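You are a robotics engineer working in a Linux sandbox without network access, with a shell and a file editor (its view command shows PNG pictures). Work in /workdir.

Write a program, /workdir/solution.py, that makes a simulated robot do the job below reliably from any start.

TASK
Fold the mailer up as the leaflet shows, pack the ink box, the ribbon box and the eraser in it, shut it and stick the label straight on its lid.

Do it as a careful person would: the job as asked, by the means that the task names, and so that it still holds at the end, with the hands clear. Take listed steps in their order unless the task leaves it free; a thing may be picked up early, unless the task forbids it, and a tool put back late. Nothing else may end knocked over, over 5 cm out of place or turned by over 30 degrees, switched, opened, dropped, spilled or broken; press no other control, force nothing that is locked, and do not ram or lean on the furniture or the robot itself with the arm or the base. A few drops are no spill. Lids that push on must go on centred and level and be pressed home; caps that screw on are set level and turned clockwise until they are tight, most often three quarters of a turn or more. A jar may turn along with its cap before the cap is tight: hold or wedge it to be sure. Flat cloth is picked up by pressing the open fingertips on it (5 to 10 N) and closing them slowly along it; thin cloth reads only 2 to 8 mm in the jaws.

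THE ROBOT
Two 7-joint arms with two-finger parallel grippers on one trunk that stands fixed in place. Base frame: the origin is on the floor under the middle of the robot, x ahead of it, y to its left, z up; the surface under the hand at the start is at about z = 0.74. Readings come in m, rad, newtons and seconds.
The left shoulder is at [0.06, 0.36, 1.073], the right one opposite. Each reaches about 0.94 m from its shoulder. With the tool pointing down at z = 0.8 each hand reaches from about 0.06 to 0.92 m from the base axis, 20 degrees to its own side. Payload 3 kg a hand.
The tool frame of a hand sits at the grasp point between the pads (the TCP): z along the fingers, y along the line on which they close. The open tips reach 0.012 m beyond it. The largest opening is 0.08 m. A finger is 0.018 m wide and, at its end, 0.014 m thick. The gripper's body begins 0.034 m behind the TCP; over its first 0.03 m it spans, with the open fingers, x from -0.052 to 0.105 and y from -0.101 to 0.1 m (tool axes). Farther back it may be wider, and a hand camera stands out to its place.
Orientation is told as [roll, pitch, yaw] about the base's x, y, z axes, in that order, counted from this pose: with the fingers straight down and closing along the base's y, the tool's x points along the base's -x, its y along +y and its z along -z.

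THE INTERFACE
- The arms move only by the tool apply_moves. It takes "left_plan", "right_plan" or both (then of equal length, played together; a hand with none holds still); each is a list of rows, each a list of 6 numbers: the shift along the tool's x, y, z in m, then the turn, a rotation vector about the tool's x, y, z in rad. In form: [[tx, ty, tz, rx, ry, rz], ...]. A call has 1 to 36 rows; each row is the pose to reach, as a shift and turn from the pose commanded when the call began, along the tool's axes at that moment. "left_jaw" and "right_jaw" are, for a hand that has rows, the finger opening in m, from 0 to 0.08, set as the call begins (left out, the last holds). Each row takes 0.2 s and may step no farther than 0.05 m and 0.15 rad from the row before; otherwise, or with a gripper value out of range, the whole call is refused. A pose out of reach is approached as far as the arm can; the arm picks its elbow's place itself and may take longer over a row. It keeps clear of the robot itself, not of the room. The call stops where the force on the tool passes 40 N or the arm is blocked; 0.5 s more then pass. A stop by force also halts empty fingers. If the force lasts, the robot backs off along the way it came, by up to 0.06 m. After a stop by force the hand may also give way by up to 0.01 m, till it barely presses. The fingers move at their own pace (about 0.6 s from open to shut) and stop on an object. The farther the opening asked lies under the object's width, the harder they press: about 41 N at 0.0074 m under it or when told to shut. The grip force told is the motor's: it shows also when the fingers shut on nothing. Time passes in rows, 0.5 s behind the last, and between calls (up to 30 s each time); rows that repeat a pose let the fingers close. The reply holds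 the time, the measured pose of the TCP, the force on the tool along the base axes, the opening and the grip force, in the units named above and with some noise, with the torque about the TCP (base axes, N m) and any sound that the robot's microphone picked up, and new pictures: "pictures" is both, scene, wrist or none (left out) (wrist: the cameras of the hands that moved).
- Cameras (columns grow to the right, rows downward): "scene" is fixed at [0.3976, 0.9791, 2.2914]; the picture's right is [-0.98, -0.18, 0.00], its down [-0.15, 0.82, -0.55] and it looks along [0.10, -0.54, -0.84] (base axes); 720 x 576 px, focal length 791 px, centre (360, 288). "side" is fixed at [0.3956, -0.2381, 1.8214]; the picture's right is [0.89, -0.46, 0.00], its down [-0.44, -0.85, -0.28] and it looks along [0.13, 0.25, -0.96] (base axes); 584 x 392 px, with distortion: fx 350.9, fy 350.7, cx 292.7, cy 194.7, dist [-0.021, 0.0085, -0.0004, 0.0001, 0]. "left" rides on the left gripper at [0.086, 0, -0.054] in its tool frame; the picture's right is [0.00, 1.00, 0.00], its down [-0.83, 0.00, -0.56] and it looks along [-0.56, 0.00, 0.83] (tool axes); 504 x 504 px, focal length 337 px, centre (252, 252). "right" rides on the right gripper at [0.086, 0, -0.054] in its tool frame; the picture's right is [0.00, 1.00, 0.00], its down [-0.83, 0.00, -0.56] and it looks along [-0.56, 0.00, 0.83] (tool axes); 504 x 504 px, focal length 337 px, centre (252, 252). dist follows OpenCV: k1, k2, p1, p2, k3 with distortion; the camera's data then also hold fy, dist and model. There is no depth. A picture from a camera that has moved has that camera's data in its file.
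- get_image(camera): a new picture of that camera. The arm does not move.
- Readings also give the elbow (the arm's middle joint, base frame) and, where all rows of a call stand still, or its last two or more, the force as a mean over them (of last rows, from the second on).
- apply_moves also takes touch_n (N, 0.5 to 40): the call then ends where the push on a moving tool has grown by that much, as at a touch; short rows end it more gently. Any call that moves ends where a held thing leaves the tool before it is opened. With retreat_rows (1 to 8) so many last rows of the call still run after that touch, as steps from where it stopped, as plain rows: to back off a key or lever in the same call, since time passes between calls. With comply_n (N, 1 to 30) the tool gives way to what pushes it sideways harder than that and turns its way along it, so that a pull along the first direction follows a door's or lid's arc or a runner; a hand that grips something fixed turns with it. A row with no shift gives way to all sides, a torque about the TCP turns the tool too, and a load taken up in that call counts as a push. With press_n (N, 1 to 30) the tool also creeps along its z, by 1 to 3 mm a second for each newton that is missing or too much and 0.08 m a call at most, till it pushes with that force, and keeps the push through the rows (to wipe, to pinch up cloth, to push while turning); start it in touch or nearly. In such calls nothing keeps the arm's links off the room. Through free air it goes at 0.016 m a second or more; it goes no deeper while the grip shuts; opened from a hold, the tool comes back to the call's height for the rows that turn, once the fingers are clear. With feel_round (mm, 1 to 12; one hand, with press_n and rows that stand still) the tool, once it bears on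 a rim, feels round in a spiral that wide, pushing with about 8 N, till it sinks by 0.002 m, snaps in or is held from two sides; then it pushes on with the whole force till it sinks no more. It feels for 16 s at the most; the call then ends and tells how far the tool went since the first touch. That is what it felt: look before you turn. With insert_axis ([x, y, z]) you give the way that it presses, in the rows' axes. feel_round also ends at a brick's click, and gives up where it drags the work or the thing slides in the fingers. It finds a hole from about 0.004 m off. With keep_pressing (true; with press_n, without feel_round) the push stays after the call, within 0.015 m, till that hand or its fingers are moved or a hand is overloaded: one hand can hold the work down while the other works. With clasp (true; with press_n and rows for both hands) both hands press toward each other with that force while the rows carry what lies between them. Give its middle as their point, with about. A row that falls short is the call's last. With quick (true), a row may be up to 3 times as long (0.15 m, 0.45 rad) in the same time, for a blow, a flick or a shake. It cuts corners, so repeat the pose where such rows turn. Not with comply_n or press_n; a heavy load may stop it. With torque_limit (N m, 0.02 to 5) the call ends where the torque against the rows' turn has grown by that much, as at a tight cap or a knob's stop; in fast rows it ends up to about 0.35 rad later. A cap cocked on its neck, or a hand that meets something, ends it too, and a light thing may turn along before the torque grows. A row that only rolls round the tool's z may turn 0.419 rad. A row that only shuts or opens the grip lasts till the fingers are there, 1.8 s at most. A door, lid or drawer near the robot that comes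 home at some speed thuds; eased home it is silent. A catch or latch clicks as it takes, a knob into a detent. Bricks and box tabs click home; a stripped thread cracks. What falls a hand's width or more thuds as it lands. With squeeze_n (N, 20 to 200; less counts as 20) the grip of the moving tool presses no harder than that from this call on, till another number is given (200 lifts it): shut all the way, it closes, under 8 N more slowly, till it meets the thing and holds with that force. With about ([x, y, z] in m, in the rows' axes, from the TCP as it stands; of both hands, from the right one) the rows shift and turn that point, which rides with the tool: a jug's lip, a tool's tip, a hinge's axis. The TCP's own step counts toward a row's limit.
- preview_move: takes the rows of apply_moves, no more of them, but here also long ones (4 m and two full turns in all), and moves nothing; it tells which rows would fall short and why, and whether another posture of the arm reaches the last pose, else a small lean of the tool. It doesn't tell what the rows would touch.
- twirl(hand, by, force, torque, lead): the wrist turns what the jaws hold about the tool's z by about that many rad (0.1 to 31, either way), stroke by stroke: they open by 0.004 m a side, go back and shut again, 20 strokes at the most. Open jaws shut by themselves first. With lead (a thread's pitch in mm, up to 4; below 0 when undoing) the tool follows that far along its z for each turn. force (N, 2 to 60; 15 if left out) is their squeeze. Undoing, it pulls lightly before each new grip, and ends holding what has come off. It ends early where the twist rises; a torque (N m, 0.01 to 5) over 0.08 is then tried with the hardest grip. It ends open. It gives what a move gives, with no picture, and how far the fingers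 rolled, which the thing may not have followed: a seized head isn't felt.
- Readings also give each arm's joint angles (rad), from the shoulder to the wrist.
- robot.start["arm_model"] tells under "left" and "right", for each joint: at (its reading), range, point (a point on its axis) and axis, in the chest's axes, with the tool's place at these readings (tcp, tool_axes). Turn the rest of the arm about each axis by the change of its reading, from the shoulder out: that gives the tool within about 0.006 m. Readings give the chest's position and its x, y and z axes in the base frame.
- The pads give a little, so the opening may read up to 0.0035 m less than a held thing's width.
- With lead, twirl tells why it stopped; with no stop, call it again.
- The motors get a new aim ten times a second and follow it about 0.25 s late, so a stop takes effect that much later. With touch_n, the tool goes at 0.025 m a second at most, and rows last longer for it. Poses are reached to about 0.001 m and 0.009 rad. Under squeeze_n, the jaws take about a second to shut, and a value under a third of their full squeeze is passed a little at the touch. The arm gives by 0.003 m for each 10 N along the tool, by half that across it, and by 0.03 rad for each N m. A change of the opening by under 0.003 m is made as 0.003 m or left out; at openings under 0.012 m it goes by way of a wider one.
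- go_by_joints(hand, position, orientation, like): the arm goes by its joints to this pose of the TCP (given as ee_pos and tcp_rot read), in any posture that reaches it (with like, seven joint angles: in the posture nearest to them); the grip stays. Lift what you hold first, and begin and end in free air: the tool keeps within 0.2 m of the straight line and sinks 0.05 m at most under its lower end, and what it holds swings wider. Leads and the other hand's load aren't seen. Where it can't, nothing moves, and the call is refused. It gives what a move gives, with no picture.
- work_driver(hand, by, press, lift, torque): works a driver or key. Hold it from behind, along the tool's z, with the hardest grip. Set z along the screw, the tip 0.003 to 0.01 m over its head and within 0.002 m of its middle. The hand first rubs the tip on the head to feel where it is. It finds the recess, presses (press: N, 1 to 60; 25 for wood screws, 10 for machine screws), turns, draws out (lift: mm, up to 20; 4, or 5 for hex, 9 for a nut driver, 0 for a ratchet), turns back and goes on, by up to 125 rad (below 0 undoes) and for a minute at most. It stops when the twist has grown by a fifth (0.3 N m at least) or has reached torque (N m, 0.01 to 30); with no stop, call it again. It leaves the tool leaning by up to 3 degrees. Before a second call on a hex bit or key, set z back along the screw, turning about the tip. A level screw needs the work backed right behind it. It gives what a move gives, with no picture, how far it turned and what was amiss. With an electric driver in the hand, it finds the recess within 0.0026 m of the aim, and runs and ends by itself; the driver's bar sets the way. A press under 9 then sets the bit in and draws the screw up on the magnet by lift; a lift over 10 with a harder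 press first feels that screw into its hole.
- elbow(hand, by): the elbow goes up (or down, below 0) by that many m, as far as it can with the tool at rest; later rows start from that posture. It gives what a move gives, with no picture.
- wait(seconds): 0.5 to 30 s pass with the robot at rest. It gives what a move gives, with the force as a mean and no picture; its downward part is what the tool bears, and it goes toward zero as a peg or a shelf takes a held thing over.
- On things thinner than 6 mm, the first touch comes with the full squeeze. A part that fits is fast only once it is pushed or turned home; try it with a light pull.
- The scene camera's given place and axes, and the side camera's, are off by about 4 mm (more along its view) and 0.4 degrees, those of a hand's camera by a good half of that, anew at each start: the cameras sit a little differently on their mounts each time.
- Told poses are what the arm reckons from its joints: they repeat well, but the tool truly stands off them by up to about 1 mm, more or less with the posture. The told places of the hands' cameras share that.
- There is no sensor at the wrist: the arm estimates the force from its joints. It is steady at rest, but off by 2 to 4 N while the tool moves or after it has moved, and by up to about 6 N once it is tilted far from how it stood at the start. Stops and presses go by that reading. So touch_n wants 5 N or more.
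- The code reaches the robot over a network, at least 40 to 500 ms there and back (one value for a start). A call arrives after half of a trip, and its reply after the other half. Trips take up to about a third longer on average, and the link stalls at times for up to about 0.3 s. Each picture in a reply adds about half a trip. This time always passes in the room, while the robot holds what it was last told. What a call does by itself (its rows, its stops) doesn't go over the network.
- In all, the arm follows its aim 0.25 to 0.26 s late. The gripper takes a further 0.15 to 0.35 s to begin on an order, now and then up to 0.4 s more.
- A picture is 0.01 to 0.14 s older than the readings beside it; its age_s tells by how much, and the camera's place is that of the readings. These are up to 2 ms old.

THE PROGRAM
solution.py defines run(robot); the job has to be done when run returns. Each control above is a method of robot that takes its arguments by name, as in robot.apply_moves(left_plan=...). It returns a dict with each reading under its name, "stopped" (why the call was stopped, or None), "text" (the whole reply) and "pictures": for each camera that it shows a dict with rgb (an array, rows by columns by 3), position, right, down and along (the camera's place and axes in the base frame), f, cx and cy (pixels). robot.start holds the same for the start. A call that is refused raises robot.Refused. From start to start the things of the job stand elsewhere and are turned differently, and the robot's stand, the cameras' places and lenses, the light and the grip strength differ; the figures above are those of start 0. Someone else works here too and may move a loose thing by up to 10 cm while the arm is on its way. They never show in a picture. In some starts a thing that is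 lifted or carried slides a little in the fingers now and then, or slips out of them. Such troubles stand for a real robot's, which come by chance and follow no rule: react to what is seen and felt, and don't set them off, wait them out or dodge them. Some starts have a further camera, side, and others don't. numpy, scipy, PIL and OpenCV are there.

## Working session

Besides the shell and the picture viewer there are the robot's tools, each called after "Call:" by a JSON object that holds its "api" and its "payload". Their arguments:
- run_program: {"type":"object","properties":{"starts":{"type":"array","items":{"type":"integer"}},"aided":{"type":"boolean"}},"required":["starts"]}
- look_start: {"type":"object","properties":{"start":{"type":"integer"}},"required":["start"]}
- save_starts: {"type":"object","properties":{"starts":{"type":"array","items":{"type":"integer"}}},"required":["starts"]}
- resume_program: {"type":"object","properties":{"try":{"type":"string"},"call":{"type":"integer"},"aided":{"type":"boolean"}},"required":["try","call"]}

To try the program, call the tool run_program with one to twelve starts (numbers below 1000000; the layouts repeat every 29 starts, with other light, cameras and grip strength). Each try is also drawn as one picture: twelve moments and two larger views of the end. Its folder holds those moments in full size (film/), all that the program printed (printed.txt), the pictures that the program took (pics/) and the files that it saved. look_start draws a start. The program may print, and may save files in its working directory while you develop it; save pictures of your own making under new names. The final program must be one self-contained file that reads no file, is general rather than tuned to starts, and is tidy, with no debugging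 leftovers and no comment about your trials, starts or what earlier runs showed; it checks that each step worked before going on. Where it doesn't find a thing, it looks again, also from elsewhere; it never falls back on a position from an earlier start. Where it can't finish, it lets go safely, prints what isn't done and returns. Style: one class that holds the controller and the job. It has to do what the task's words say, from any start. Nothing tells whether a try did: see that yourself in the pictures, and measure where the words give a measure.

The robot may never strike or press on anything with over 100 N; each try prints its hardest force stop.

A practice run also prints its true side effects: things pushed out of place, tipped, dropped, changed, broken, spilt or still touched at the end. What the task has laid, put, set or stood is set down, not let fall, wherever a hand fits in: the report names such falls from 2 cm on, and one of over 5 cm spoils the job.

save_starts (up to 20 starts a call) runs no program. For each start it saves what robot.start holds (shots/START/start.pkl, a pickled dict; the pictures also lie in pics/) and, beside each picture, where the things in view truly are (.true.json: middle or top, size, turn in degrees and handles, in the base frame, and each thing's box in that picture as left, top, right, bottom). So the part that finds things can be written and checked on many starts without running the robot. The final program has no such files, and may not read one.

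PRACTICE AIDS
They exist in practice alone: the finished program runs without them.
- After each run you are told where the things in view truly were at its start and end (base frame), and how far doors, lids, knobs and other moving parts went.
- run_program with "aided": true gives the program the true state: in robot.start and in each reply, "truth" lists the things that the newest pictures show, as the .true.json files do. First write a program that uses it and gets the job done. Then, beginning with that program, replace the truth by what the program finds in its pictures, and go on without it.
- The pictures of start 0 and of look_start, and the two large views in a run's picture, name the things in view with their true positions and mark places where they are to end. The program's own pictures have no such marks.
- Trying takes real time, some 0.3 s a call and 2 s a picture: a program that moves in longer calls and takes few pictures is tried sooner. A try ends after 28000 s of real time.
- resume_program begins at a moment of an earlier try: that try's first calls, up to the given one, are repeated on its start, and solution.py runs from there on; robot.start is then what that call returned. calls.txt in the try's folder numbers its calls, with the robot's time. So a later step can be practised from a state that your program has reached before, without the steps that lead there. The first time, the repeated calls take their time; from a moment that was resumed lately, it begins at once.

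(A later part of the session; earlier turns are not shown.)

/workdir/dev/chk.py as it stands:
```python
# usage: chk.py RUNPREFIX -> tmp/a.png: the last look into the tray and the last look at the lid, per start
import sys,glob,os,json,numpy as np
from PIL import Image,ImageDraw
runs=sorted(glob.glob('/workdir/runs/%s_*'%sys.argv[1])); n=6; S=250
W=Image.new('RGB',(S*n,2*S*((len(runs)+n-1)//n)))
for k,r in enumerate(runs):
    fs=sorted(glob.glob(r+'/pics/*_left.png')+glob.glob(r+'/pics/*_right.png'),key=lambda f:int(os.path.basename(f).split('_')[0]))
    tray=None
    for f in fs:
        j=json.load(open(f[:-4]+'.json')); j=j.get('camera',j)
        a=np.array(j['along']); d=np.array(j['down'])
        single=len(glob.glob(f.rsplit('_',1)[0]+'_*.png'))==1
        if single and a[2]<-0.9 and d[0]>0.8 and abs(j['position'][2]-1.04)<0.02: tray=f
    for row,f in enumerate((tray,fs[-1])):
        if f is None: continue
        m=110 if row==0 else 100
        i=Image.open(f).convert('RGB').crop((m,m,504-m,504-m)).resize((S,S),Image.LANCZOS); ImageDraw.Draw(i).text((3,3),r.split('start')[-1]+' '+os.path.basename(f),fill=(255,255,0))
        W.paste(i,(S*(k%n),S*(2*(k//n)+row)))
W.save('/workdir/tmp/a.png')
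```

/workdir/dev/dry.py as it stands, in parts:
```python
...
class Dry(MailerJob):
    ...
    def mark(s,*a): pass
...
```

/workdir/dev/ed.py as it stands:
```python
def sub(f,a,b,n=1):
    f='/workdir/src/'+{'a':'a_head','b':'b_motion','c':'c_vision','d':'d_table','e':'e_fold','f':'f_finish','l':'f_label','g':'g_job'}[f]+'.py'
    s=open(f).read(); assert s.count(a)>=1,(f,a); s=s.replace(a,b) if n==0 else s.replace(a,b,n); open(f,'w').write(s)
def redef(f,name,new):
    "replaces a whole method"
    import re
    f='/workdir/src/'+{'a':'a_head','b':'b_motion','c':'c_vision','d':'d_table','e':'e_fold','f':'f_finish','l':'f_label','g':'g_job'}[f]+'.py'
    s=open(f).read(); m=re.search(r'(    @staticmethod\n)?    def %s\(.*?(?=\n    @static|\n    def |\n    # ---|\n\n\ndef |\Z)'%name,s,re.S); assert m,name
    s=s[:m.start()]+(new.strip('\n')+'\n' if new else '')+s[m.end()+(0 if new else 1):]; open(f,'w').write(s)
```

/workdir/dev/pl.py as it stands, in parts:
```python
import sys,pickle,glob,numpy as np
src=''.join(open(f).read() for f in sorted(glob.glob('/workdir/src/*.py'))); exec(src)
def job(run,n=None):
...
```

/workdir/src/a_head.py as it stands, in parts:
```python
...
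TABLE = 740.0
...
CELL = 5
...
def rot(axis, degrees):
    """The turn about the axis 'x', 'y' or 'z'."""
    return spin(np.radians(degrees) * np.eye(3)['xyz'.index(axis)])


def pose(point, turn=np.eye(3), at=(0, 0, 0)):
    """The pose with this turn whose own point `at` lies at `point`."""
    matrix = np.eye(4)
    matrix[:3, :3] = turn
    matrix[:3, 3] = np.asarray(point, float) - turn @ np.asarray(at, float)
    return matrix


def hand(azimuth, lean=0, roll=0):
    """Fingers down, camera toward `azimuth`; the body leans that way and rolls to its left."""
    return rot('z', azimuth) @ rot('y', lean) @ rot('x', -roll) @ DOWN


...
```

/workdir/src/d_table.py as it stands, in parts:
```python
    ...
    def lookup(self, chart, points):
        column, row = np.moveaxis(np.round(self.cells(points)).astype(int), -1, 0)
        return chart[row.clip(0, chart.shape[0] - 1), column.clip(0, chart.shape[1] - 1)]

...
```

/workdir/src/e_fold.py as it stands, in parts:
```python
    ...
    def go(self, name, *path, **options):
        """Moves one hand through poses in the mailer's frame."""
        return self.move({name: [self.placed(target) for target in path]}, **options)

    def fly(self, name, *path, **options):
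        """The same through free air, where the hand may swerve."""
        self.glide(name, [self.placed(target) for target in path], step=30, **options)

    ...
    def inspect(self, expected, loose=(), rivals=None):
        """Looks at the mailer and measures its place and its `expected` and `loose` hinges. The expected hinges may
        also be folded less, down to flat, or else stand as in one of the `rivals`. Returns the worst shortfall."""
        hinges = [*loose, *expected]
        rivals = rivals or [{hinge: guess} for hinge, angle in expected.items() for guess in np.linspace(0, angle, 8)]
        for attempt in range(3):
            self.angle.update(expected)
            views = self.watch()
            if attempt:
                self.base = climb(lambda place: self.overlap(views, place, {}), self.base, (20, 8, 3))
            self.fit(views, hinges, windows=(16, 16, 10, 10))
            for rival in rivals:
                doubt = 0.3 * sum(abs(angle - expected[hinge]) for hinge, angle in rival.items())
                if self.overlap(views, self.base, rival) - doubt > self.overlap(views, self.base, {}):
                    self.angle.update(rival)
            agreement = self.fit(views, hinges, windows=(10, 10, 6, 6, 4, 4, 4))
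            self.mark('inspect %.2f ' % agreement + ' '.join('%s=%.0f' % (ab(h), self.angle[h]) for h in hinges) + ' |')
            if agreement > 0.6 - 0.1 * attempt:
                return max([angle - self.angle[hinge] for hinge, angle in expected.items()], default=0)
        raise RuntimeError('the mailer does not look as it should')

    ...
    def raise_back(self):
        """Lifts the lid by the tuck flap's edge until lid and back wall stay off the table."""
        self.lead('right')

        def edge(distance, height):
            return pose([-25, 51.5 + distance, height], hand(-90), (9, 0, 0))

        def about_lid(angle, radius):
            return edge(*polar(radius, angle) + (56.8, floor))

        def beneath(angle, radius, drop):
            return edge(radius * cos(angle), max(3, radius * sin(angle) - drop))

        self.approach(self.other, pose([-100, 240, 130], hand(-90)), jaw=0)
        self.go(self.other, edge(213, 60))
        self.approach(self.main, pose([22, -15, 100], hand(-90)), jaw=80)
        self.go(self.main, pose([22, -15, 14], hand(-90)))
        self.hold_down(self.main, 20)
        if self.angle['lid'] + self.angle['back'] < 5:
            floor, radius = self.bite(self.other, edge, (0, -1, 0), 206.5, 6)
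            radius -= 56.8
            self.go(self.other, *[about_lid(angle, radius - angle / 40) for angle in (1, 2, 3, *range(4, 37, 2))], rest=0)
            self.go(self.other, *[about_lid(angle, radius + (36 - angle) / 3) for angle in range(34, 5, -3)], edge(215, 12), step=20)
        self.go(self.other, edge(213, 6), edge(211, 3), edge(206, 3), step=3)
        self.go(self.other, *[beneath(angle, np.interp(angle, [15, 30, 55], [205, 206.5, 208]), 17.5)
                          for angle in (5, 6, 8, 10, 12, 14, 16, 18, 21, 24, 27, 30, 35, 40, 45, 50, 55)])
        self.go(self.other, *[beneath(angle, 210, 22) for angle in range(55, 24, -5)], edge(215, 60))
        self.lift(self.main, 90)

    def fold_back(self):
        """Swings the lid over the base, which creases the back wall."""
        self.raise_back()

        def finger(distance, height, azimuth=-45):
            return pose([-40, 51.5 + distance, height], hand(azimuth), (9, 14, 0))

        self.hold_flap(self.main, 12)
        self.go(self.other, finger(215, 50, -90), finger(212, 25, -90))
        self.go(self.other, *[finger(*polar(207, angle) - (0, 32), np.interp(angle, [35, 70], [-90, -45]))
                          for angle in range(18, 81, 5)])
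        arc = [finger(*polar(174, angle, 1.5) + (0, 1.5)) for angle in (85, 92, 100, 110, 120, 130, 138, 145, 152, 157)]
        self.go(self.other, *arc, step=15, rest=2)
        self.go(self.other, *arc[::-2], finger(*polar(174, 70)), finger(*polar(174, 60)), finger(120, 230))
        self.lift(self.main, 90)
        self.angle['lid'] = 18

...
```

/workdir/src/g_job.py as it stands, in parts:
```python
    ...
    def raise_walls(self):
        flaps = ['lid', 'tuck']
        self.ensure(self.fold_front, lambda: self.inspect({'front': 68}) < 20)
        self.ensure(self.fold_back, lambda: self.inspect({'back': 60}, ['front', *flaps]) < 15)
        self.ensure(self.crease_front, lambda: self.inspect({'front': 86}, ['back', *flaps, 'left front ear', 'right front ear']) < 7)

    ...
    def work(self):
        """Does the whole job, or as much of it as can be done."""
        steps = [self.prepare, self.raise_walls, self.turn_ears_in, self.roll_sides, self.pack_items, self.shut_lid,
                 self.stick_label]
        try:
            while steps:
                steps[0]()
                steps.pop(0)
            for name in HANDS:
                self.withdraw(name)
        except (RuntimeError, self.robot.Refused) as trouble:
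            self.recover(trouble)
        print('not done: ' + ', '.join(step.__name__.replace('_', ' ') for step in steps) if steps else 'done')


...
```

View /workdir/tmp/a.png

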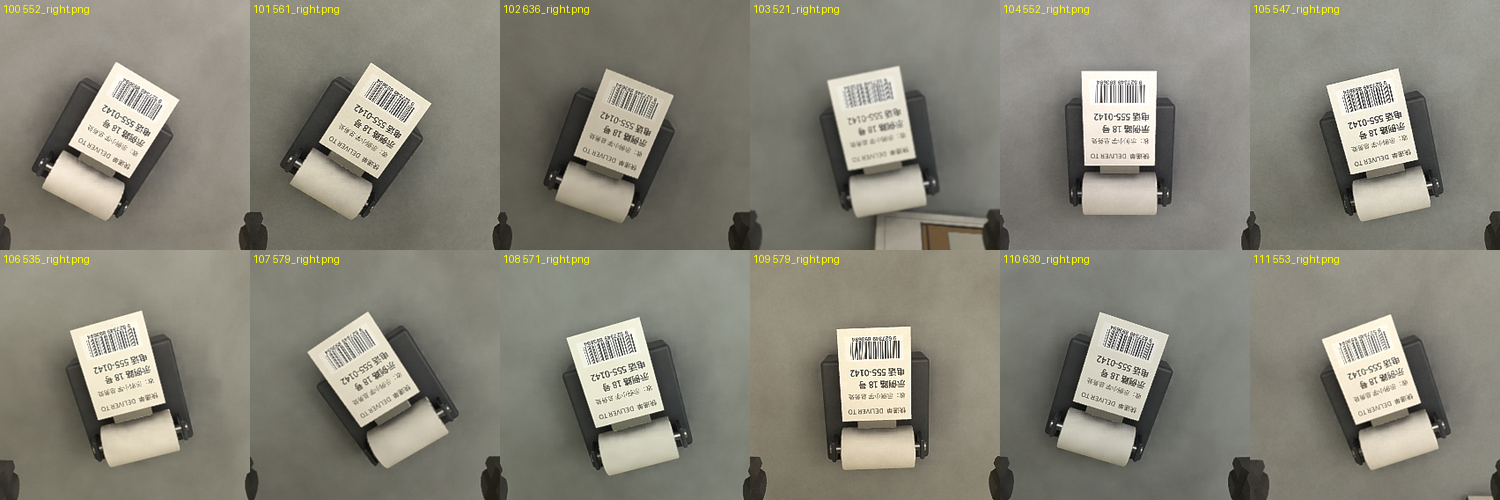

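```bash
cd /workdir; sed -i "s/abs(j\['position'\]\[2\]-1.04)<0.02/abs(j['position'][2]-1.0414)<0.004 and j['position'][1]>-0.1/" dev/chk.py; python3 dev/chk.py 119; python3 - <<'E'
from PIL import Image
W=Image.open('/workdir/tmp/a.png'); V=Image.new('RGB',(1500,500)); V.paste(W.crop((0,0,1500,250)),(0,0)); V.paste(W.crop((0,500,1500,750)),(0,250)); V.save('/workdir/tmp/a.png')
E
```

```text
(no output)
```

View /workdir/tmp/a.png

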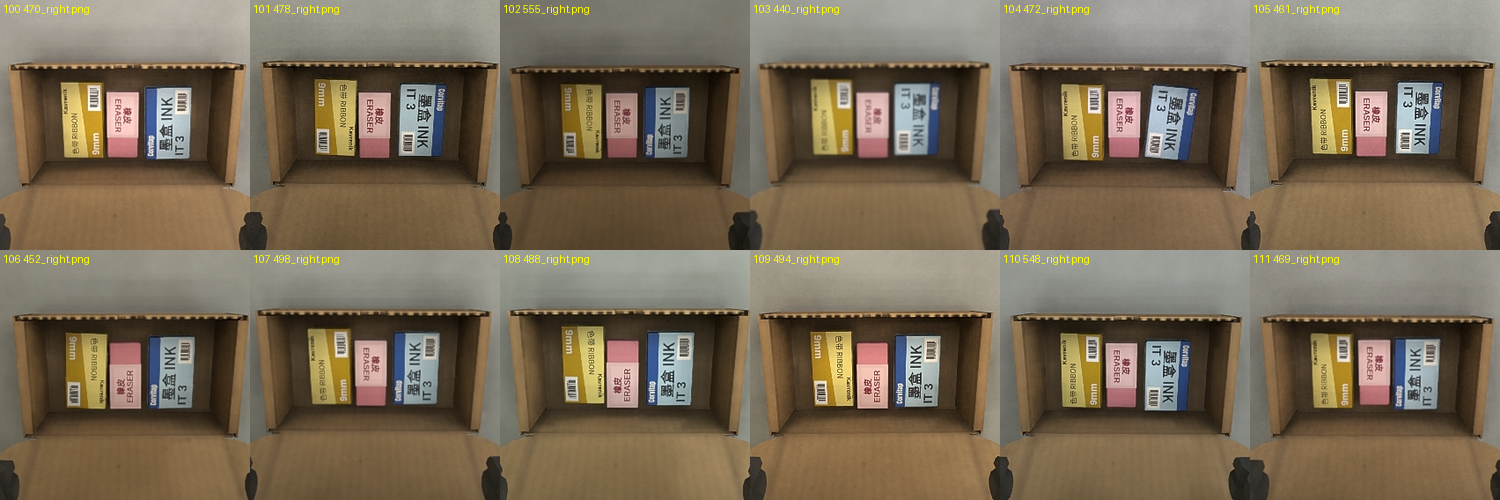

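```bash
cd /workdir; which black yapf autopep8; for f in src/*.py; do awk -v f=$f 'length>120 && $0 !~ /self\.mark\(/ {print f":"NR":"$0}' $f; done | sed 's/^src\///; s/_[a-z]*\.py//'
```

```text
a:39:    'wing': ('lid', 82, [(82, 110), (90, 111.5), (99, 116), (108, 123.5), (120, 138), (128.5, 152), (128.5, 183), (82, 199)]),
a:57:GRID = np.stack(np.meshgrid(np.arange(100, 1050, CELL), np.arange(-700, 750, CELL), [TABLE], indexing='ij'), -1)[:, :, 0]
b:35:        paths = {name: path + [paths[name][-1]] * (rest + (not path)) for name, path in self.subdivide(paths, step, turn).items()}
b:67:            return self.move({name: path[count:] for name, path in paths.items()}, step, turn, 4, jaw, patient, **options)
b:139:        """Brings the elbow up and a little outward, away from the other arm; the hand ends at `goal`, or where it is."""
b:156:        """Sets down what is carried, lets go and lifts both hands after a step has failed; one that holds the work down goes last."""
c:19:        cv2.fillConvexPoly(image, cv2.convexHull(np.round(16 * pixels.clip(-4000, 4000)).astype(np.int32)), value, shift=4)
c:33:        view = {'hand': name, 'told': pose(1000 * np.array(picture['position']), Rotation.from_matrix(axes).as_matrix()),
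c:130:            total[-12:] = np.ravel([[mount[:3, 3], Rotation.from_matrix(mount[:3, :3]).as_rotvec()] for mount in self.mount.values()])
c:177:            colour = cv2.morphologyEx((colour & (view['light'] > 30)) * view['clear'], cv2.MORPH_OPEN, np.ones((3, 3), np.uint8))
c:194:                place = flat(*min((least_squares(errors, [*centre[:2], yaw, 0], loss='soft_l1') for yaw in (0, 60, 120)),
d:28:        return apply(self.items[item], corners(np.linspace(-length, length, 5) / 2, np.linspace(-width, width, 3) / 2, [0]))
d:74:            _, labels, stats, _ = cv2.connectedComponentsWithStats(cv2.erode(mask, np.ones((5, 5), np.uint8)), connectivity=4)
d:150:        """The distance from all that the blank and the fingers will pass over, and from where the lid will bar the arm."""
d:180:                    pin = pose(corner * (137, 53.5, 0) + (0, 0, 1.9), rot('y', -corner[0] * lean)) @ pose(corner * half, hand(azimuth))
d:183:                                   -SIGN[name] * (target[1, 3] - frame[1, 3]) - 20) for target, frame in zip(path, frames)]
d:185:                    jumps = abs(np.diff([self.twist(name, target) for target in path], prepend=self.twist(name, path[0])))
d:195:        return max((option for option in options if option[1] > 1), key=lambda option: option[0], default=(0, 0, None))[1:]
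d:213:        self.move({name: [frames[-1] @ outside[name], frames[-1] @ raised(outside[name], 10)] for name in HANDS}, step=6)
d:218:        """The roomiest way to take the item, were it in this place: its margin, the pose and the opening that it will read."""
d:237:        for bearing, distance, azimuth, lean in corners(range(0, 360, 30), (50, 80, 110, 140), (90, 180, 270), (20, 30)):
d:242:            margin = min(self.grip_pose(name, item, there @ place)[0], self.lookup(self.footing, (there @ place)[:3, 3]) - 45,
d:297:            cost += 40 * np.maximum(60 - self.lookup(swept, spots), 0) + 40 * np.maximum(65 - self.lookup(self.footing, spots), 0)
d:323:            crowding = [item for item in ITEMS if self.lookup(swept, self.item_outline(item)).min() < (0 if arrived else 12)]
e:143:        self.go('right', *[face(54 * cos(angle), floor + max(2, 54 * sin(angle) - 9), np.interp(angle, [25, 65], [0, 15]))
e:172:            self.go(self.other, *[about_lid(angle, radius - angle / 40) for angle in (1, 2, 3, *range(4, 37, 2))], rest=0)
e:173:            self.go(self.other, *[about_lid(angle, radius + (36 - angle) / 3) for angle in range(34, 5, -3)], edge(215, 12), step=20)
e:203:            return pose([-30, -51.5 - distance, 1.5 + height], hand(-90, np.interp(angle, [45, 125], [-10, 5])), (-9, 0, 0))
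e:239:        self.go(self.main, back_ear(120), pose([10, -10, 10]) @ back_ear(105), pose([90, -5, 90], hand(-90, 8)), step=15)
e:242:        self.go(self.main, front_ear(120), pose([10, 0, 10]) @ front_ear(90), pose([15, 0, 70]) @ front_ear(90), step=15)
e:271:        self.go(self.main, *[edge(54 * cos(angle), max(3, floor + 54 * sin(angle) - 9)) for angle in range(10, 71, 5)], step=6)
e:304:        self.go(self.main, pad(95, 44, 30, 46, -6), pad(95, 30, 26, 46, -6), pad(94, 21, 24, 46, -6), jaw=46, step=5, rest=3)
e:311:        """The main hand keeps the mailer down while the other one leaves the front wall and pushes the back wall upright."""
e:315:        self.fly(self.other, pose([-66, -47, 75], hand(180)), pose([-120, -50, 90], hand(180)), pose([-230, 0, 130], hand(170, 8)),
e:316:                 pose([-230, 140, 130], hand(120, 15)), pose([-85, 160, 85], hand(90, 35)), pose([-85, 115, 46], hand(90, 35)),
e:341:                 pose([-220, 140, 190], hand(130, 15)), pose([-200, -15, 190], hand(180)), pose([-60, -15, 190], hand(180)), jaw=0)
f:4:        """Takes a held item, low over the table where that is free, to the hand's side of the mailer and along the way in."""
f:8:        path = [here, pose(apply(self.base, (sign * max(sign * x, 250), y, z)), here[:3, :3]), pose(beside[:3, 3], here[:3, :3])]
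f:41:        """Takes an item in the tray by its upper edges. One that lies against a side wall is first pried off it: the jaws
f:48:            self.approach(name, pose([side * min(abs(x), 54), np.clip(y, -15, 20), 34], hand(-90, 0, -6 * side)), height=210, jaw=0)
f:82:            self.carry(name, [over(190 * side, 28), over(150 * side, clear), over(0.7 * x, clear), over(0.7 * x, clear - 1),
f:120:        self.go(side, *[self.on_lid(x, 1, along, hand(0, 60), (-9, 0, 0)) for x, along in ((70, 68), (125, 100), (150, 140))], step=15)
f:165:        """The left jaws straddle lid and tuck flap: the rear finger brings the lid forward, the front one bends the flap
f:182:        self.go('left', *[on_flap(*step) for step in ((52, 57, 0), (53, 70, 1), (55, 85, 1), (56, 100, 1), (56, 112, 0), (58, 117, 0))],
f:6:        sides = [(normal, along * np.array([normal[1], normal[0], 0])) for normal in np.r_[np.eye(3)[:2], -np.eye(3)[:2]]
f:8:        lines = apply(place, [[(normal + along) * (30, 40, 0) + offset * depth * normal for offset in (-1, -0.5, 0.5, 1)]
f:34:            for weight, across, along in ((1, (-26, 26), (-36, 36)), (0.4, (-28, 28), (54, 76)), (-0.4, (-30, 30), (-56, -47)),
f:62:                ((-20, 125), (-38, 85), (-38, 60), (-27, 60), (-24, 64), (-23, 69), (-27, 76), (-34, 95), (-34, 150), (-15, 200))]
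f:71:        """The first way to hold the label in which the arm can both peel it and lay it, if possible with some reserve."""
f:77:                         [self.base @ self.holding(y, z, extra) for y, z in ((-20, 175), (-28, 70), (-70, 110), (-70, 200))]]
f:78:                if not any('short by' in self.robot.preview_move(right_plan=self.rows('right', path))['text'] for path in paths):
f:119:        self.go('right', raised(tips(52, 0), 8), tips(52, 0), tips(44, 0.3), tips(36, 0.7), tips(26, 1.2), tips(17, 1.8), tips(low, 2.3),
f:125:        self.go('right', *[pose([0, *shift]) @ self.local(self.aim['right']) for shift in ((-6, 5), (-14, 9), (-24, 13), (-42, 35))], step=6)
g:36:        self.ensure(self.crease_front, lambda: self.inspect({'front': 86}, ['back', *flaps, 'left front ear', 'right front ear']) < 7)which: no black in (/usr/local/sbin:/usr/local/bin:/usr/sbin:/usr/bin:/sbin:/bin)
which: no yapf in (/usr/local/sbin:/usr/local/bin:/usr/sbin:/usr/bin:/sbin:/bin)
which: no autopep8 in (/usr/local/sbin:/usr/local/bin:/usr/sbin:/usr/bin:/sbin:/bin)
```

```bash
cd /workdir/dev; cp -r ../src ../src_119; cat > /tmp/e.py <<'E'
from ed import *
sub('b','"""Brings the elbow up and a little outward, away from the other arm; the hand ends at `goal`, or where it is."""','"""Brings the elbow up and a little outward, away from the other arm. The hand stays or ends at `goal`."""')
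sub('b','"""Sets down what is carried, lets go and lifts both hands after a step has failed; one that holds the work down goes last."""','"""After a step has failed: sets down what is carried, lets go and lifts both hands, last the one that holds\n        the work down."""')
sub('d','"""The distance from all that the blank and the fingers will pass over, and from where the lid will bar the arm."""','"""The distance from all that the blank and the fingers will pass over or that the lid will screen off."""')
sub('d','"""The roomiest way to take the item, were it in this place: its margin, the pose and the opening that it will read."""','"""The roomiest way to take the item, were it in this place: the margin, the pose and the span in the jaws."""')
sub('e','"""The main hand keeps the mailer down while the other one leaves the front wall and pushes the back wall upright."""','"""The main hand keeps the mailer down while the other one goes round and pushes the back wall upright."""')
sub('f','"""Takes a held item, low over the table where that is free, to the hand\'s side of the mailer and along the way in."""','"""Takes a held item, low where the table is free, to the hand\'s side of the mailer and along the way in."""')
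sub('f','''"""Takes an item in the tray by its upper edges. One that lies against a side wall is first pried off it: the jaws
        open with''','''"""Takes an item in the tray by its upper edges. One that lies against a side wall is first pried off it: the
        jaws open with''')
sub('f','''"""The left jaws straddle lid and tuck flap: the rear finger brings the lid forward, the front one bends the flap
        in behind the front wall''','''"""The left jaws straddle lid and tuck flap: the rear finger brings the lid forward, the front one bends the
        flap in behind the front wall''')
sub('l','"""The first way to hold the label in which the arm can both peel it and lay it, if possible with some reserve."""','"""The first way to hold the label in which the arm can both peel it and lay it, if possible with reserve."""')
sub('a',"GRID = np.stack(np.meshgrid(np.arange(100, 1050, CELL), np.arange(-700, 750, CELL), [TABLE], indexing='ij'), -1)[:, :, 0]","GRID = np.array([[(x, y, TABLE) for y in range(-700, 750, CELL)] for x in range(100, 1050, CELL)])")
sub('d',"""            cost += 40 * np.maximum(60 - self.lookup(swept, spots), 0) + 40 * np.maximum(65 - self.lookup(self.footing, spots), 0)
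""","""            cost += 40 * np.maximum(60 - self.lookup(swept, spots), 0)
            cost += 40 * np.maximum(65 - self.lookup(self.footing, spots), 0)
""")
sub('d',"""                    pin = pose(corner * (137, 53.5, 0) + (0, 0, 1.9), rot('y', -corner[0] * lean)) @ pose(corner * half, hand(azimuth))
""","""                    notch = pose(corner * (137, 53.5, 0) + (0, 0, 1.9), rot('y', -corner[0] * lean))
                    pin = notch @ pose(corner * half, hand(azimuth))
""")
sub('g',"""        flaps = ['lid', 'tuck']
""","""        flaps, ears = ['lid', 'tuck'], ['left front ear', 'right front ear']
""")
sub('g',"['back', *flaps, 'left front ear', 'right front ear']","['back', *flaps, *ears]")
sub('g',"except (RuntimeError, self.robot.Refused) as trouble:","except (RuntimeError, ValueError, self.robot.Refused) as trouble:")
sub('e',"""        self.fly(self.other, pose([-66, -47, 75], hand(180)), pose([-120, -50, 90], hand(180)), pose([-230, 0, 130], hand(170, 8)),
                 pose([-230, 140, 130], hand(120, 15)), pose([-85, 160, 85], hand(90, 35)), pose([-85, 115, 46], hand(90, 35)),
                 jaw=80, rest=0)
""","""        self.fly(self.other, pose([-66, -47, 75], hand(180)), pose([-120, -50, 90], hand(180)),
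                 pose([-230, 0, 130], hand(170, 8)), pose([-230, 140, 130], hand(120, 15)),
                 pose([-85, 160, 85], hand(90, 35)), pose([-85, 115, 46], hand(90, 35)), jaw=80, rest=0)
""")
sub('e',"""          self.go(self.other, *[beneath(angle, np.interp(angle, [15, 30, 55], [205, 206.5, 208]), 17.5)
                          for angle in (5,"""[2:],"""        self.go(self.other, *[beneath(angle, np.interp(angle, [15, 30, 55], [205, 206.5, 208]), 17.5)
                              for angle in (5,""")
sub('e',"""
                          for angle in range(18, 81, 5)])""","""
                              for angle in range(18, 81, 5)])""")
E
PYTHONPATH=. python3 /tmp/e.py; cat > wrap.py <<'E'
import glob,ast,re
def scan(text,stack):
    """yields (index, open-bracket columns) at break candidates of one line"""
    out=[]; q=None; st=list(stack)
    for i,c in enumerate(text):
        if q:
            if c==q: q=None
            continue
        if c in '\'"': q=c
        elif c in '([{': st.append(i+1)
        elif c in ')]}': st and st.pop()
        elif c==' ' and st and text[:i].strip():
            if text[i+1:].startswith(('for ','if ')) and ' else ' not in text[i:]: out.append((i,list(st),0))
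            elif text[i-1]==',' and not re.search(r'\bfor [^\[\]]*$',re.sub(r'for .*? in ','',text[:i])): out.append((i,list(st),0.5))
    return out,st
def joined(): return ''.join(open(f).read() for f in sorted(glob.glob('/workdir/src/*.py')))
before=ast.dump(ast.parse(joined()))
for f in sorted(glob.glob('/workdir/src/*.py')):
    res=[]; stack=[]; doc=False
    for line in open(f).read().split('\n'):
        if doc or '"""' in line or line.strip().startswith('#'):
            doc^=line.count('"""')==1; res.append(line); continue
        cands,after=scan(line,stack)
        if len(line)>120 and 'self.mark(' not in line:
            ok=[(len(st)+pen+(1.2 if st[-1]+len(line)-i-1<st[-1]+10 else 0)+(2 if i<len(line)-len(line.lstrip())+30 else 0)-i/1000,i,st) for i,st,pen in cands if i<=120 and st[-1]+len(line)-i-1<=120]
            if ok:
                _,i,st=min(ok); new=' '*st[-1]+line[i+1:]; res.append(line[:i]); print(line[:i]); print(new); line=new; _,after=scan(new,st)
            else: print('!!',f[-12:],line)
        res.append(line); stack=after
    open(f,'w').write('\n'.join(res))
assert before==ast.dump(ast.parse(joined()))
E
python3 wrap.py
```

```text
    'wing': ('lid', 82, [(82, 110), (90, 111.5), (99, 116), (108, 123.5), (120, 138), (128.5, 152), (128.5, 183),
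                         (82, 199)]),
        paths = {name: path + [paths[name][-1]] * (rest + (not path))
                 for name, path in self.subdivide(paths, step, turn).items()}
            return self.move({name: path[count:] for name, path in paths.items()}, step, turn, 4, jaw, patient,
                             **options)
        cv2.fillConvexPoly(image, cv2.convexHull(np.round(16 * pixels.clip(-4000, 4000)).astype(np.int32)),
                           value, shift=4)
        view = {'hand': name, 'told': pose(1000 * np.array(picture['position']),
                                           Rotation.from_matrix(axes).as_matrix()),
            total[-12:] = np.ravel([[mount[:3, 3], Rotation.from_matrix(mount[:3, :3]).as_rotvec()]
                                    for mount in self.mount.values()])
            colour = cv2.morphologyEx((colour & (view['light'] > 30)) * view['clear'], cv2.MORPH_OPEN,
                                      np.ones((3, 3), np.uint8))
                place = flat(*min((least_squares(errors, [*centre[:2], yaw, 0], loss='soft_l1')
                                   for yaw in (0, 60, 120)),
        return apply(self.items[item],
                     corners(np.linspace(-length, length, 5) / 2, np.linspace(-width, width, 3) / 2, [0]))
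            _, labels, stats, _ = cv2.connectedComponentsWithStats(cv2.erode(mask, np.ones((5, 5), np.uint8)),
                                                                   connectivity=4)
                                   -SIGN[name] * (target[1, 3] - frame[1, 3]) - 20)
                               for target, frame in zip(path, frames)]
                    jumps = abs(np.diff([self.twist(name, target) for target in path],
                                        prepend=self.twist(name, path[0])))
        return max((option for option in options if option[1] > 1), key=lambda option: option[0],
                   default=(0, 0, None))[1:]
        self.move({name: [frames[-1] @ outside[name], frames[-1] @ raised(outside[name], 10)]
                   for name in HANDS}, step=6)
        for bearing, distance, azimuth, lean in corners(range(0, 360, 30), (50, 80, 110, 140), (90, 180, 270),
                                                        (20, 30)):
            margin = min(self.grip_pose(name, item, there @ place)[0],
                         self.lookup(self.footing, (there @ place)[:3, 3]) - 45,
            crowding = [item for item in ITEMS if self.lookup(swept,
                                                              self.item_outline(item)).min() < (0 if arrived else 12)]
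        self.go('right', *[face(54 * cos(angle), floor + max(2, 54 * sin(angle) - 9),
                                np.interp(angle, [25, 65], [0, 15]))
            self.go(self.other, *[about_lid(angle, radius - angle / 40)
                                  for angle in (1, 2, 3, *range(4, 37, 2))], rest=0)
            self.go(self.other, *[about_lid(angle, radius + (36 - angle) / 3) for angle in range(34, 5, -3)],
                    edge(215, 12), step=20)
            return pose([-30, -51.5 - distance, 1.5 + height], hand(-90, np.interp(angle, [45, 125], [-10, 5])),
                        (-9, 0, 0))
        self.go(self.main, back_ear(120), pose([10, -10, 10]) @ back_ear(105),
                pose([90, -5, 90], hand(-90, 8)), step=15)
        self.go(self.main, front_ear(120), pose([10, 0, 10]) @ front_ear(90),
                pose([15, 0, 70]) @ front_ear(90), step=15)
        self.go(self.main, *[edge(54 * cos(angle), max(3, floor + 54 * sin(angle) - 9))
                             for angle in range(10, 71, 5)], step=6)
        self.go(self.main, pad(95, 44, 30, 46, -6), pad(95, 30, 26, 46, -6), pad(94, 21, 24, 46, -6), jaw=46,
                step=5, rest=3)
                 pose([-220, 140, 190], hand(130, 15)), pose([-200, -15, 190], hand(180)),
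                 pose([-60, -15, 190], hand(180)), jaw=0)
        path = [here, pose(apply(self.base, (sign * max(sign * x, 250), y, z)), here[:3, :3]),
                pose(beside[:3, 3], here[:3, :3])]
            self.approach(name, pose([side * min(abs(x), 54), np.clip(y, -15, 20), 34], hand(-90, 0, -6 * side)),
                          height=210, jaw=0)
            self.carry(name, [over(190 * side, 28), over(150 * side, clear), over(0.7 * x, clear),
                              over(0.7 * x, clear - 1),
        self.go(side, *[self.on_lid(x, 1, along, hand(0, 60), (-9, 0, 0))
                        for x, along in ((70, 68), (125, 100), (150, 140))], step=15)
        self.go('left', *[on_flap(*step) for step in ((52, 57, 0), (53, 70, 1), (55, 85, 1), (56, 100, 1), (56, 112, 0),
                                                      (58, 117, 0))],
        sides = [(normal, along * np.array([normal[1], normal[0], 0]))
                 for normal in np.r_[np.eye(3)[:2], -np.eye(3)[:2]]
        lines = apply(place, [[(normal + along) * (30, 40, 0) + offset * depth * normal
                               for offset in (-1, -0.5, 0.5, 1)]
            for weight, across, along in ((1, (-26, 26), (-36, 36)), (0.4, (-28, 28), (54, 76)),
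                                          (-0.4, (-30, 30), (-56, -47)),
                ((-20, 125), (-38, 85), (-38, 60), (-27, 60), (-24, 64), (-23, 69), (-27, 76), (-34, 95), (-34, 150),
                 (-15, 200))]
                         [self.base @ self.holding(y, z, extra)
                          for y, z in ((-20, 175), (-28, 70), (-70, 110), (-70, 200))]]
                if not any('short by' in self.robot.preview_move(right_plan=self.rows('right', path))['text']
                           for path in paths):
        self.go('right', raised(tips(52, 0), 8), tips(52, 0), tips(44, 0.3), tips(36, 0.7), tips(26, 1.2),
                tips(17, 1.8), tips(low, 2.3),
        self.go('right', *[pose([0, *shift]) @ self.local(self.aim['right'])
                           for shift in ((-6, 5), (-14, 9), (-24, 13), (-42, 35))], step=6)
```

```bash
cd /workdir; wc -l src/*.py; cat dev/final.sh; cat src/a_head.py
```

```text
  164 src/a_head.py
  174 src/b_motion.py
  214 src/c_vision.py
  342 src/d_table.py
  386 src/e_fold.py
  203 src/f_finish.py
  165 src/f_label.py
   86 src/g_job.py
 1734 total
#!/bin/bash
# builds the stripped, self-contained solution.py
cd /workdir; cat src/*.py | grep -v 'self\.mark(' > solution.py; python3 -m pyflakes solution.py 2>/dev/null; python3 -m py_compile solution.py; grep -n 'ab(' solution.py | grep -v 'rub_lab\|_label(' ; wc -l solution.py
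"""Folds the mailer, packs it, shuts it and labels it.

Lengths are in mm and angles in degrees. A hand's pose is a 4x4 matrix with the tool's axes
and its origin between the fingertips. The mailer's frame has its origin under the middle of
the base panel, y toward the lid and z up.
"""
import re

import cv2
import numpy as np
from scipy.optimize import least_squares
from scipy.spatial.transform import Rotation

TABLE = 740.0
TIP = 12.0
PIXEL = 0.5
HANDS = ('left', 'right')
SIGN = {'left': -1, 'right': 1}
PARTNER = {'left': 'right', 'right': 'left'}
SHOULDER = {name: np.array([60, -360 * sign, 1073]) for name, sign in SIGN.items()}
WRIST = 219
DOWN = np.diag([1.0, -1.0, -1.0])
CAMERA = np.array([86.0, 0.0, -54.0 - TIP])
CAMERA_AXIS = np.array([-0.56, 0.0, 0.83])

CARD = 3.0
# name: parent, direction away from the hinge, the hinge's place in that direction, outline when flat
MIDDLE_PANELS = {
    'base': (None, None, None, [(93.3, -51.5), (93.3, 51.5)]),
    'front': ('base', (0, -1), 51.5, [(90, -107.5), (90, -51.5)]),
    'back': ('base', (0, 1), 51.5, [(90, 51.5), (90, 108.3)]),
    'lid': ('back', (0, 1), 108.3, [(82, 108.3), (82, 208)]),
    'tuck': ('lid', (0, 1), 208, [(76.5, 208), (76.5, 236), (74.5, 244.5), (70, 250.5), (62, 255.5), (54, 257)]),
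}
EAR = [(90, 54), (132.5, 54), (136, 58), (136, 89), (113, 103.5), (90, 105)]
SIDE_PANELS = {
    'front ear': ('front', 90, [(x, -y) for x, y in EAR]),
    'back ear': ('back', 90, EAR),
    'wing': ('lid', 82, [(82, 110), (90, 111.5), (99, 116), (108, 123.5), (120, 138), (128.5, 152), (128.5, 183),
                         (82, 199)]),
    'outer': ('base', 93.3, [(93.3, -52.5), (150.4, -52.5), (150.4, 52.5), (93.3, 52.5)]),
    'ridge': ('outer', 150.4, [(150.4, -48.5), (157.1, -48.5), (157.1, 48.5), (150.4, 48.5)]),
    'inner': ('ridge', 157.1, [(157.1, -48.3), (210, -45.7), (210, 45.7), (157.1, 48.3)]),
}
PANELS = {name: (parent, out, hinge, np.array(half + [(-x, y) for x, y in half[::-1]]))
          for name, (parent, out, hinge, half) in MIDDLE_PANELS.items()}
PANELS.update({f'{side} {name}': (parent if parent in MIDDLE_PANELS else f'{side} {parent}', (sign, 0), hinge,
                                  np.array(outline) * [sign, 1])
               for side, sign in SIGN.items() for name, (parent, hinge, outline) in SIDE_PANELS.items()})
HINGES = list(PANELS)[1:]
ITEMS = {'ink box': (72, 44, 18), 'ribbon box': (76, 40, 17), 'eraser': (66, 30, 17)}
# item: its place (x, y) in the tray, and the roll and height of the fingertips that lay it there
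SLOTS = {'ink box': (-40, 4, 12, 15), 'ribbon box': (42, 4, -12, 15), 'eraser': (2, 8, 0, 21)}
FEEDER = 59
AIR = (560, -300, TABLE + 230)

CELL = 5
GRID = np.array([[(x, y, TABLE) for y in range(-700, 750, CELL)] for x in range(100, 1050, CELL)])
# What the hands sweep while they fold, in the mailer's frame: near the table, and lower than an item.
WORK_ZONE = [(90, -135), (305, -50), (305, 20), (250, 200), (125, 305), (25, 315)]
LOW_ZONE = [(90, -140), (280, -50), (280, 20), (150, 200), (40, 290)]
BEHIND_LID = [(170, 100), (170, 400)]
HAND_OUTLINE = np.array([(x, y, -44) for x in (-26, 0, 26) for y in np.linspace(-102, 102, 9)]
                        + [(x, y, -55) for x in (-53, 65, 106) for y in (-19, 19)])


def cos(degrees):
    return np.cos(np.radians(degrees))


def sin(degrees):
    return np.sin(np.radians(degrees))


def spin(vector):
    """The turn given by a rotation vector in rad."""
    return cv2.Rodrigues(np.asarray(vector, float))[0]


def rot(axis, degrees):
    """The turn about the axis 'x', 'y' or 'z'."""
    return spin(np.radians(degrees) * np.eye(3)['xyz'.index(axis)])


def pose(point, turn=np.eye(3), at=(0, 0, 0)):
    """The pose with this turn whose own point `at` lies at `point`."""
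    matrix = np.eye(4)
    matrix[:3, :3] = turn
    matrix[:3, 3] = np.asarray(point, float) - turn @ np.asarray(at, float)
    return matrix


def hand(azimuth, lean=0, roll=0):
    """Fingers down, camera toward `azimuth`; the body leans that way and rolls to its left."""
    return rot('z', azimuth) @ rot('y', lean) @ rot('x', -roll) @ DOWN


def flat(x, y, yaw):
    """A frame on the table."""
    return pose([x, y, TABLE], rot('z', yaw))


def polar(radius, degrees, across=0):
    """The point at `radius` along a ray and `across` behind it (clockwise)."""
    return np.array([radius * cos(degrees) + across * sin(degrees), radius * sin(degrees) - across * cos(degrees)])


def raised(target, height):
    return pose([0, 0, height]) @ target


def at_least(target, height):
    """The pose, raised to this height over the table if it is lower."""
    return raised(target, max(TABLE + height - target[2, 3], 0))


def heading(matrix):
    return np.degrees(np.arctan2(matrix[1, 0], matrix[0, 0]))


def corners(*spans):
    return np.stack(np.meshgrid(*spans), -1).reshape(-1, len(spans))


def apply(matrix, points):
    return np.asarray(points, float) @ matrix[:3, :3].T + matrix[:3, 3]


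def climb(score, place, steps):
    """The frame in the plane of `place` with the best score nearby, by ever smaller shifts and turns."""
    for step in steps:
        moves = [pose([x, y, 0], rot('z', yaw)) for x, y, yaw in step * np.r_[np.eye(3), -np.eye(3)]]
        for _ in range(15):
            best = max([place] + [place @ move for move in moves], key=score)
            if best is place:
                break
            place = best
    return place


def wrap(degrees, period=360):
    return (degrees + period / 2) % period - period / 2


class MailerJob:
    """The controller of both arms and the job that they do."""

    def __init__(self, robot):
        self.robot = robot
        self.reading = robot.start
        self.aim = {name: self.measured(name) for name in HANDS}
        self.jaw = {}
        self.mount = {name: np.eye(4) for name in HANDS}
        self.grey = {}
        self.brown = {name: np.array([0.23, -0.015]) for name in HANDS}
        self.base = None
        self.main, self.other = 'right', 'left'
        self.items = {}
        self.label = self.grip = self.edge = self.room = self.footing = None
        self.label_grips = [(0, 0), (0, -25), (180, 0), (180, -35), (180, -50), (0, -45)]
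        self.angle = dict.fromkeys(HINGES, 0.0)
        self.creased = set()
        self.ajar = False
```

```bash
cd /workdir; cat src/b_motion.py
```

```text
    # ---------------------------------------------------------------- moving

    def measured(self, name):
        turn = Rotation.from_euler('xyz', self.reading[name + '_tcp_rot']).as_matrix() @ hand(180)
        return pose(1000 * np.array(self.reading[name + '_ee_pos']), turn, (0, 0, -TIP))

    def rows(self, name, poses):
        """The poses as rows of apply_moves."""
        shift = pose([0, 0, -TIP])
        start = np.linalg.inv(self.aim[name] @ shift)
        steps = [start @ target @ shift for target in poses]
        return [[*(step[:3, 3] / 1000).tolist(), *Rotation.from_matrix(step[:3, :3]).as_rotvec().tolist()]
                for step in steps]

    def subdivide(self, paths, step, turn):
        """Paths of equal length whose rows are at most `step` mm and `turn` degrees apart."""
        legs = max(len(path) for path in paths.values())
        paths = {name: [self.aim[name], *path, *[path[-1]] * (legs - len(path))] for name, path in paths.items()}
        result = {name: [] for name in paths}
        for leg in range(legs):
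            ends = {name: (path[leg], path[leg + 1]) for name, path in paths.items()}
            turns = {name: Rotation.from_matrix(a[:3, :3].T @ b[:3, :3]) for name, (a, b) in ends.items()}
            count = max(max(np.linalg.norm(b[:3, 3] - a[:3, 3]) / step, np.degrees(turns[name].magnitude()) / turn)
                        for name, (a, b) in ends.items())
            count = int(np.ceil(count - 1e-6))
            for name, (a, b) in ends.items():
                for part in np.arange(1, count + 1) / count:
                    result[name].append(pose(a[:3, 3] + part * (b[:3, 3] - a[:3, 3]),
                                             a[:3, :3] @ (turns[name] ** part).as_matrix()))
        return result

    def move(self, paths, step=30, turn=7, rest=1, jaw=None, patient=True, **options):
        """Takes the hands through their poses. Returns whether a touch that was asked for ended it.
        Card that slips under a finger gives a jolt that stops both arms; after one such stop they go on."""
        paths = {name: path + [paths[name][-1]] * (rest + (not path))
                 for name, path in self.subdivide(paths, step, turn).items()}
        orders = {}
        for name in paths:
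            if jaw not in (None, self.jaw.get(name)):
                self.jaw[name], orders[name + '_jaw'] = jaw, jaw / 1000
        while any(paths.values()):
            plans = {name: self.rows(name, path[:22]) for name, path in paths.items()}
            count = len(next(iter(plans.values())))
            self.reading = self.robot.apply_moves(**{name + '_plan': rows for name, rows in plans.items()},
                                                  **orders, **options)
            stop = self.reading['stopped']
            if not stop and 'out of reach' not in self.reading['text']:
                orders = {}
                self.aim.update({name: path[count - 1] for name, path in paths.items()})
                paths = {name: path[count:] for name, path in paths.items()}
                continue
            before, self.aim = self.aim, {name: self.measured(name) for name in HANDS}
            if orders:
                self.jaw.update(dict.fromkeys(paths))
            if not stop:
                raise RuntimeError('a pose is out of reach')
            if 'as was asked' in stop:
                return True
            if 'left the tool' not in stop:
                if not patient or max(np.linalg.norm(self.reading[name + '_wrist_force']) for name in HANDS) > 25:
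                    raise RuntimeError(stop)
                patient = False
            for name in before.keys() - paths.keys():
                if np.linalg.norm((before[name] - self.aim[name])[:3, 3]) > 2:
                    self.move({name: [before[name]]}, step=3, patient=False)
            row = re.search(r'row (\d+)', stop)
            count = max(int(row.group(1)) - 2, 0) if row else count - 1
            return self.move({name: path[count:] for name, path in paths.items()}, step, turn, 4, jaw, patient,
                             **options)
        return False

    def settle(self, targets, **options):
        """Moves through free air and takes up what the hands stand off their aim."""
        self.move({name: [target] for name, target in targets.items()}, step=20, rest=2, **options)
        self.aim.update({name: self.measured(name) for name in targets})

    @staticmethod
    def twist(name, target):
        """The hand's heading, counted outward from straight ahead, in the range that its wrist can turn through."""
        side = np.cross(target[:3, 1], [0, 0, -1])
        return wrap(-SIGN[name] * np.degrees(np.arctan2(side[1], side[0])) - 125) + 125

    @staticmethod
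    def wrist_room(name, target):
        """How much nearer to the shoulder the wrist could come in this pose."""
        offset = apply(target, (0, 0, -WRIST)) - SHOULDER[name]
        along = offset @ target[:3, 2]
        return np.hypot(along, np.sqrt(offset @ offset - along ** 2) - 88) - 211

    def roomy(self, name, target):
        """The pose, shifted ahead as far as it takes to keep the wrist off the shoulder."""
        while self.wrist_room(name, target) < 8:
            target = pose([2, 0, 0]) @ target
        return target

    def glide(self, name, path, step=40, **options):
        """Moves a hand through free air, swerving from the path where that passes too near the shoulder."""
        way = [self.roomy(name, row) for row in self.subdivide({name: path}, step, 8)[name]]
        self.move({name: way or [self.aim[name]]}, step=1.2 * step, turn=8.1, **options)

    def travel(self, name, target, height=110, jaw=None):
        """Goes up, out to its own side, along while it turns the way round that the wrist allows, in and down.
        An arm that has wound itself up on the way is unwound high above the table."""
        start, sign, via = self.aim[name], SIGN[name], []
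        twists = self.twist(name, start), self.twist(name, target)
        if np.linalg.norm((target - start)[:2, 3]) > 25 or np.ptp(twists) > 20:
            first, last = (at_least(end, height) for end in (start, target))
            out, back = (pose([0, -sign * max(sign * (end - self.aim[PARTNER[name]])[1, 3] + 280, 0), 0]) @ end
                         for end in (first, last))
            halfway = [pose((out + back)[:3, 3] / 2, hand(-sign * np.mean(twists)))] * int(np.ptp(twists) > 140)
            aloft = pose([530, -sign * max(380, -sign * back[1, 3]), TABLE + 340], back[:3, :3])
            upright = back[2, 2] < -cos(32)
            try:
                self.glide(name, [first, out, *halfway, back], rest=0, jaw=jaw)
                wound = upright and (np.abs(self.reading[name + '_joint angles'])[[2, 4]] > (1.3, 2)).any()
                if wound:
                    self.glide(name, [at_least(back, 340), aloft], rest=0)
            except RuntimeError as trouble:
                lowest = 60 if 'at its end' in self.reading['text'] else 115
                wound = 'out of reach' in str(trouble) and self.aim[name][2, 3] > TABLE + lowest
                if not wound:
                    raise
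            if wound:
                self.straighten(name, aloft)
                self.glide(name, [at_least(back, 340), back], rest=0)
            elif upright:
                self.straighten(name)
            via = [last]
        self.glide(name, [*via, target], step=30, rest=2, jaw=jaw)
        self.aim[name] = self.measured(name)

    def in_turn(self, middle):
        """The hands in the order in which they can part: first the one that is farthest across the `middle` (y)."""
        return sorted(HANDS, key=lambda name: SIGN[name] * (middle - self.aim[name][1, 3]))

    def withdraw(self, name):
        side = -SIGN[name]
        self.travel(name, pose([480, side * (380 + max(side * self.base[1, 3], 0)), 1040], hand(180)), height=200)

    def straighten(self, name, goal=None):
        """Brings the elbow up and a little outward, away from the other arm. The hand stays or ends at `goal`."""
        target, joints = self.aim[name] if goal is None else goal, np.array(self.reading[name + '_joint angles'])
        x, y = (apply(target, (0, 0, -WRIST)) - SHOULDER[name])[:2]
        bearing = SIGN[name] * np.arctan2(y, x)
        like = np.array([bearing - 0.2, joints[1], 0.2, joints[3], 0, max(joints[5], 0.5),
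                         np.radians(self.twist(name, target) - 180) + bearing])
        if goal is None and abs(joints[2] - like[2]) < 0.25:
            return
        angles = Rotation.from_matrix(target[:3, :3] @ hand(180).T).as_euler('xyz')
        try:
            self.reading = self.robot.go_by_joints(hand=name, position=(apply(target, (0, 0, -TIP)) / 1000).tolist(),
                                                   orientation=angles.tolist(), like=like.tolist())
        except self.robot.Refused:
            return
        self.aim[name] = self.measured(name)

    def recover(self, trouble):
        """After a step has failed: sets down what is carried, lets go and lifts both hands, last the one that holds
        the work down."""
        print('trouble:', trouble)
        self.aim = {name: self.measured(name) for name in HANDS}
        for name in sorted(HANDS, key=lambda name: self.reading[name + '_wrist_force'][2]):
            try:
                if self.reading[name + '_opening'] > 0.02 and self.jaw.get(name) == 0:
                    self.move({name: [raised(self.aim[name], TABLE + 5 - self.aim[name][2, 3])]}, step=5, touch_n=6)
                if self.aim[name][2, 3] < TABLE + 150:
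                    self.let_go(name, 20)
            except RuntimeError as further:
                print('trouble:', further)

    def viewpoint(self, target, turn, distance):
        """The pose from which the hand's camera looks at `target`."""
        return pose(target, turn, CAMERA + distance * CAMERA_AXIS)
```

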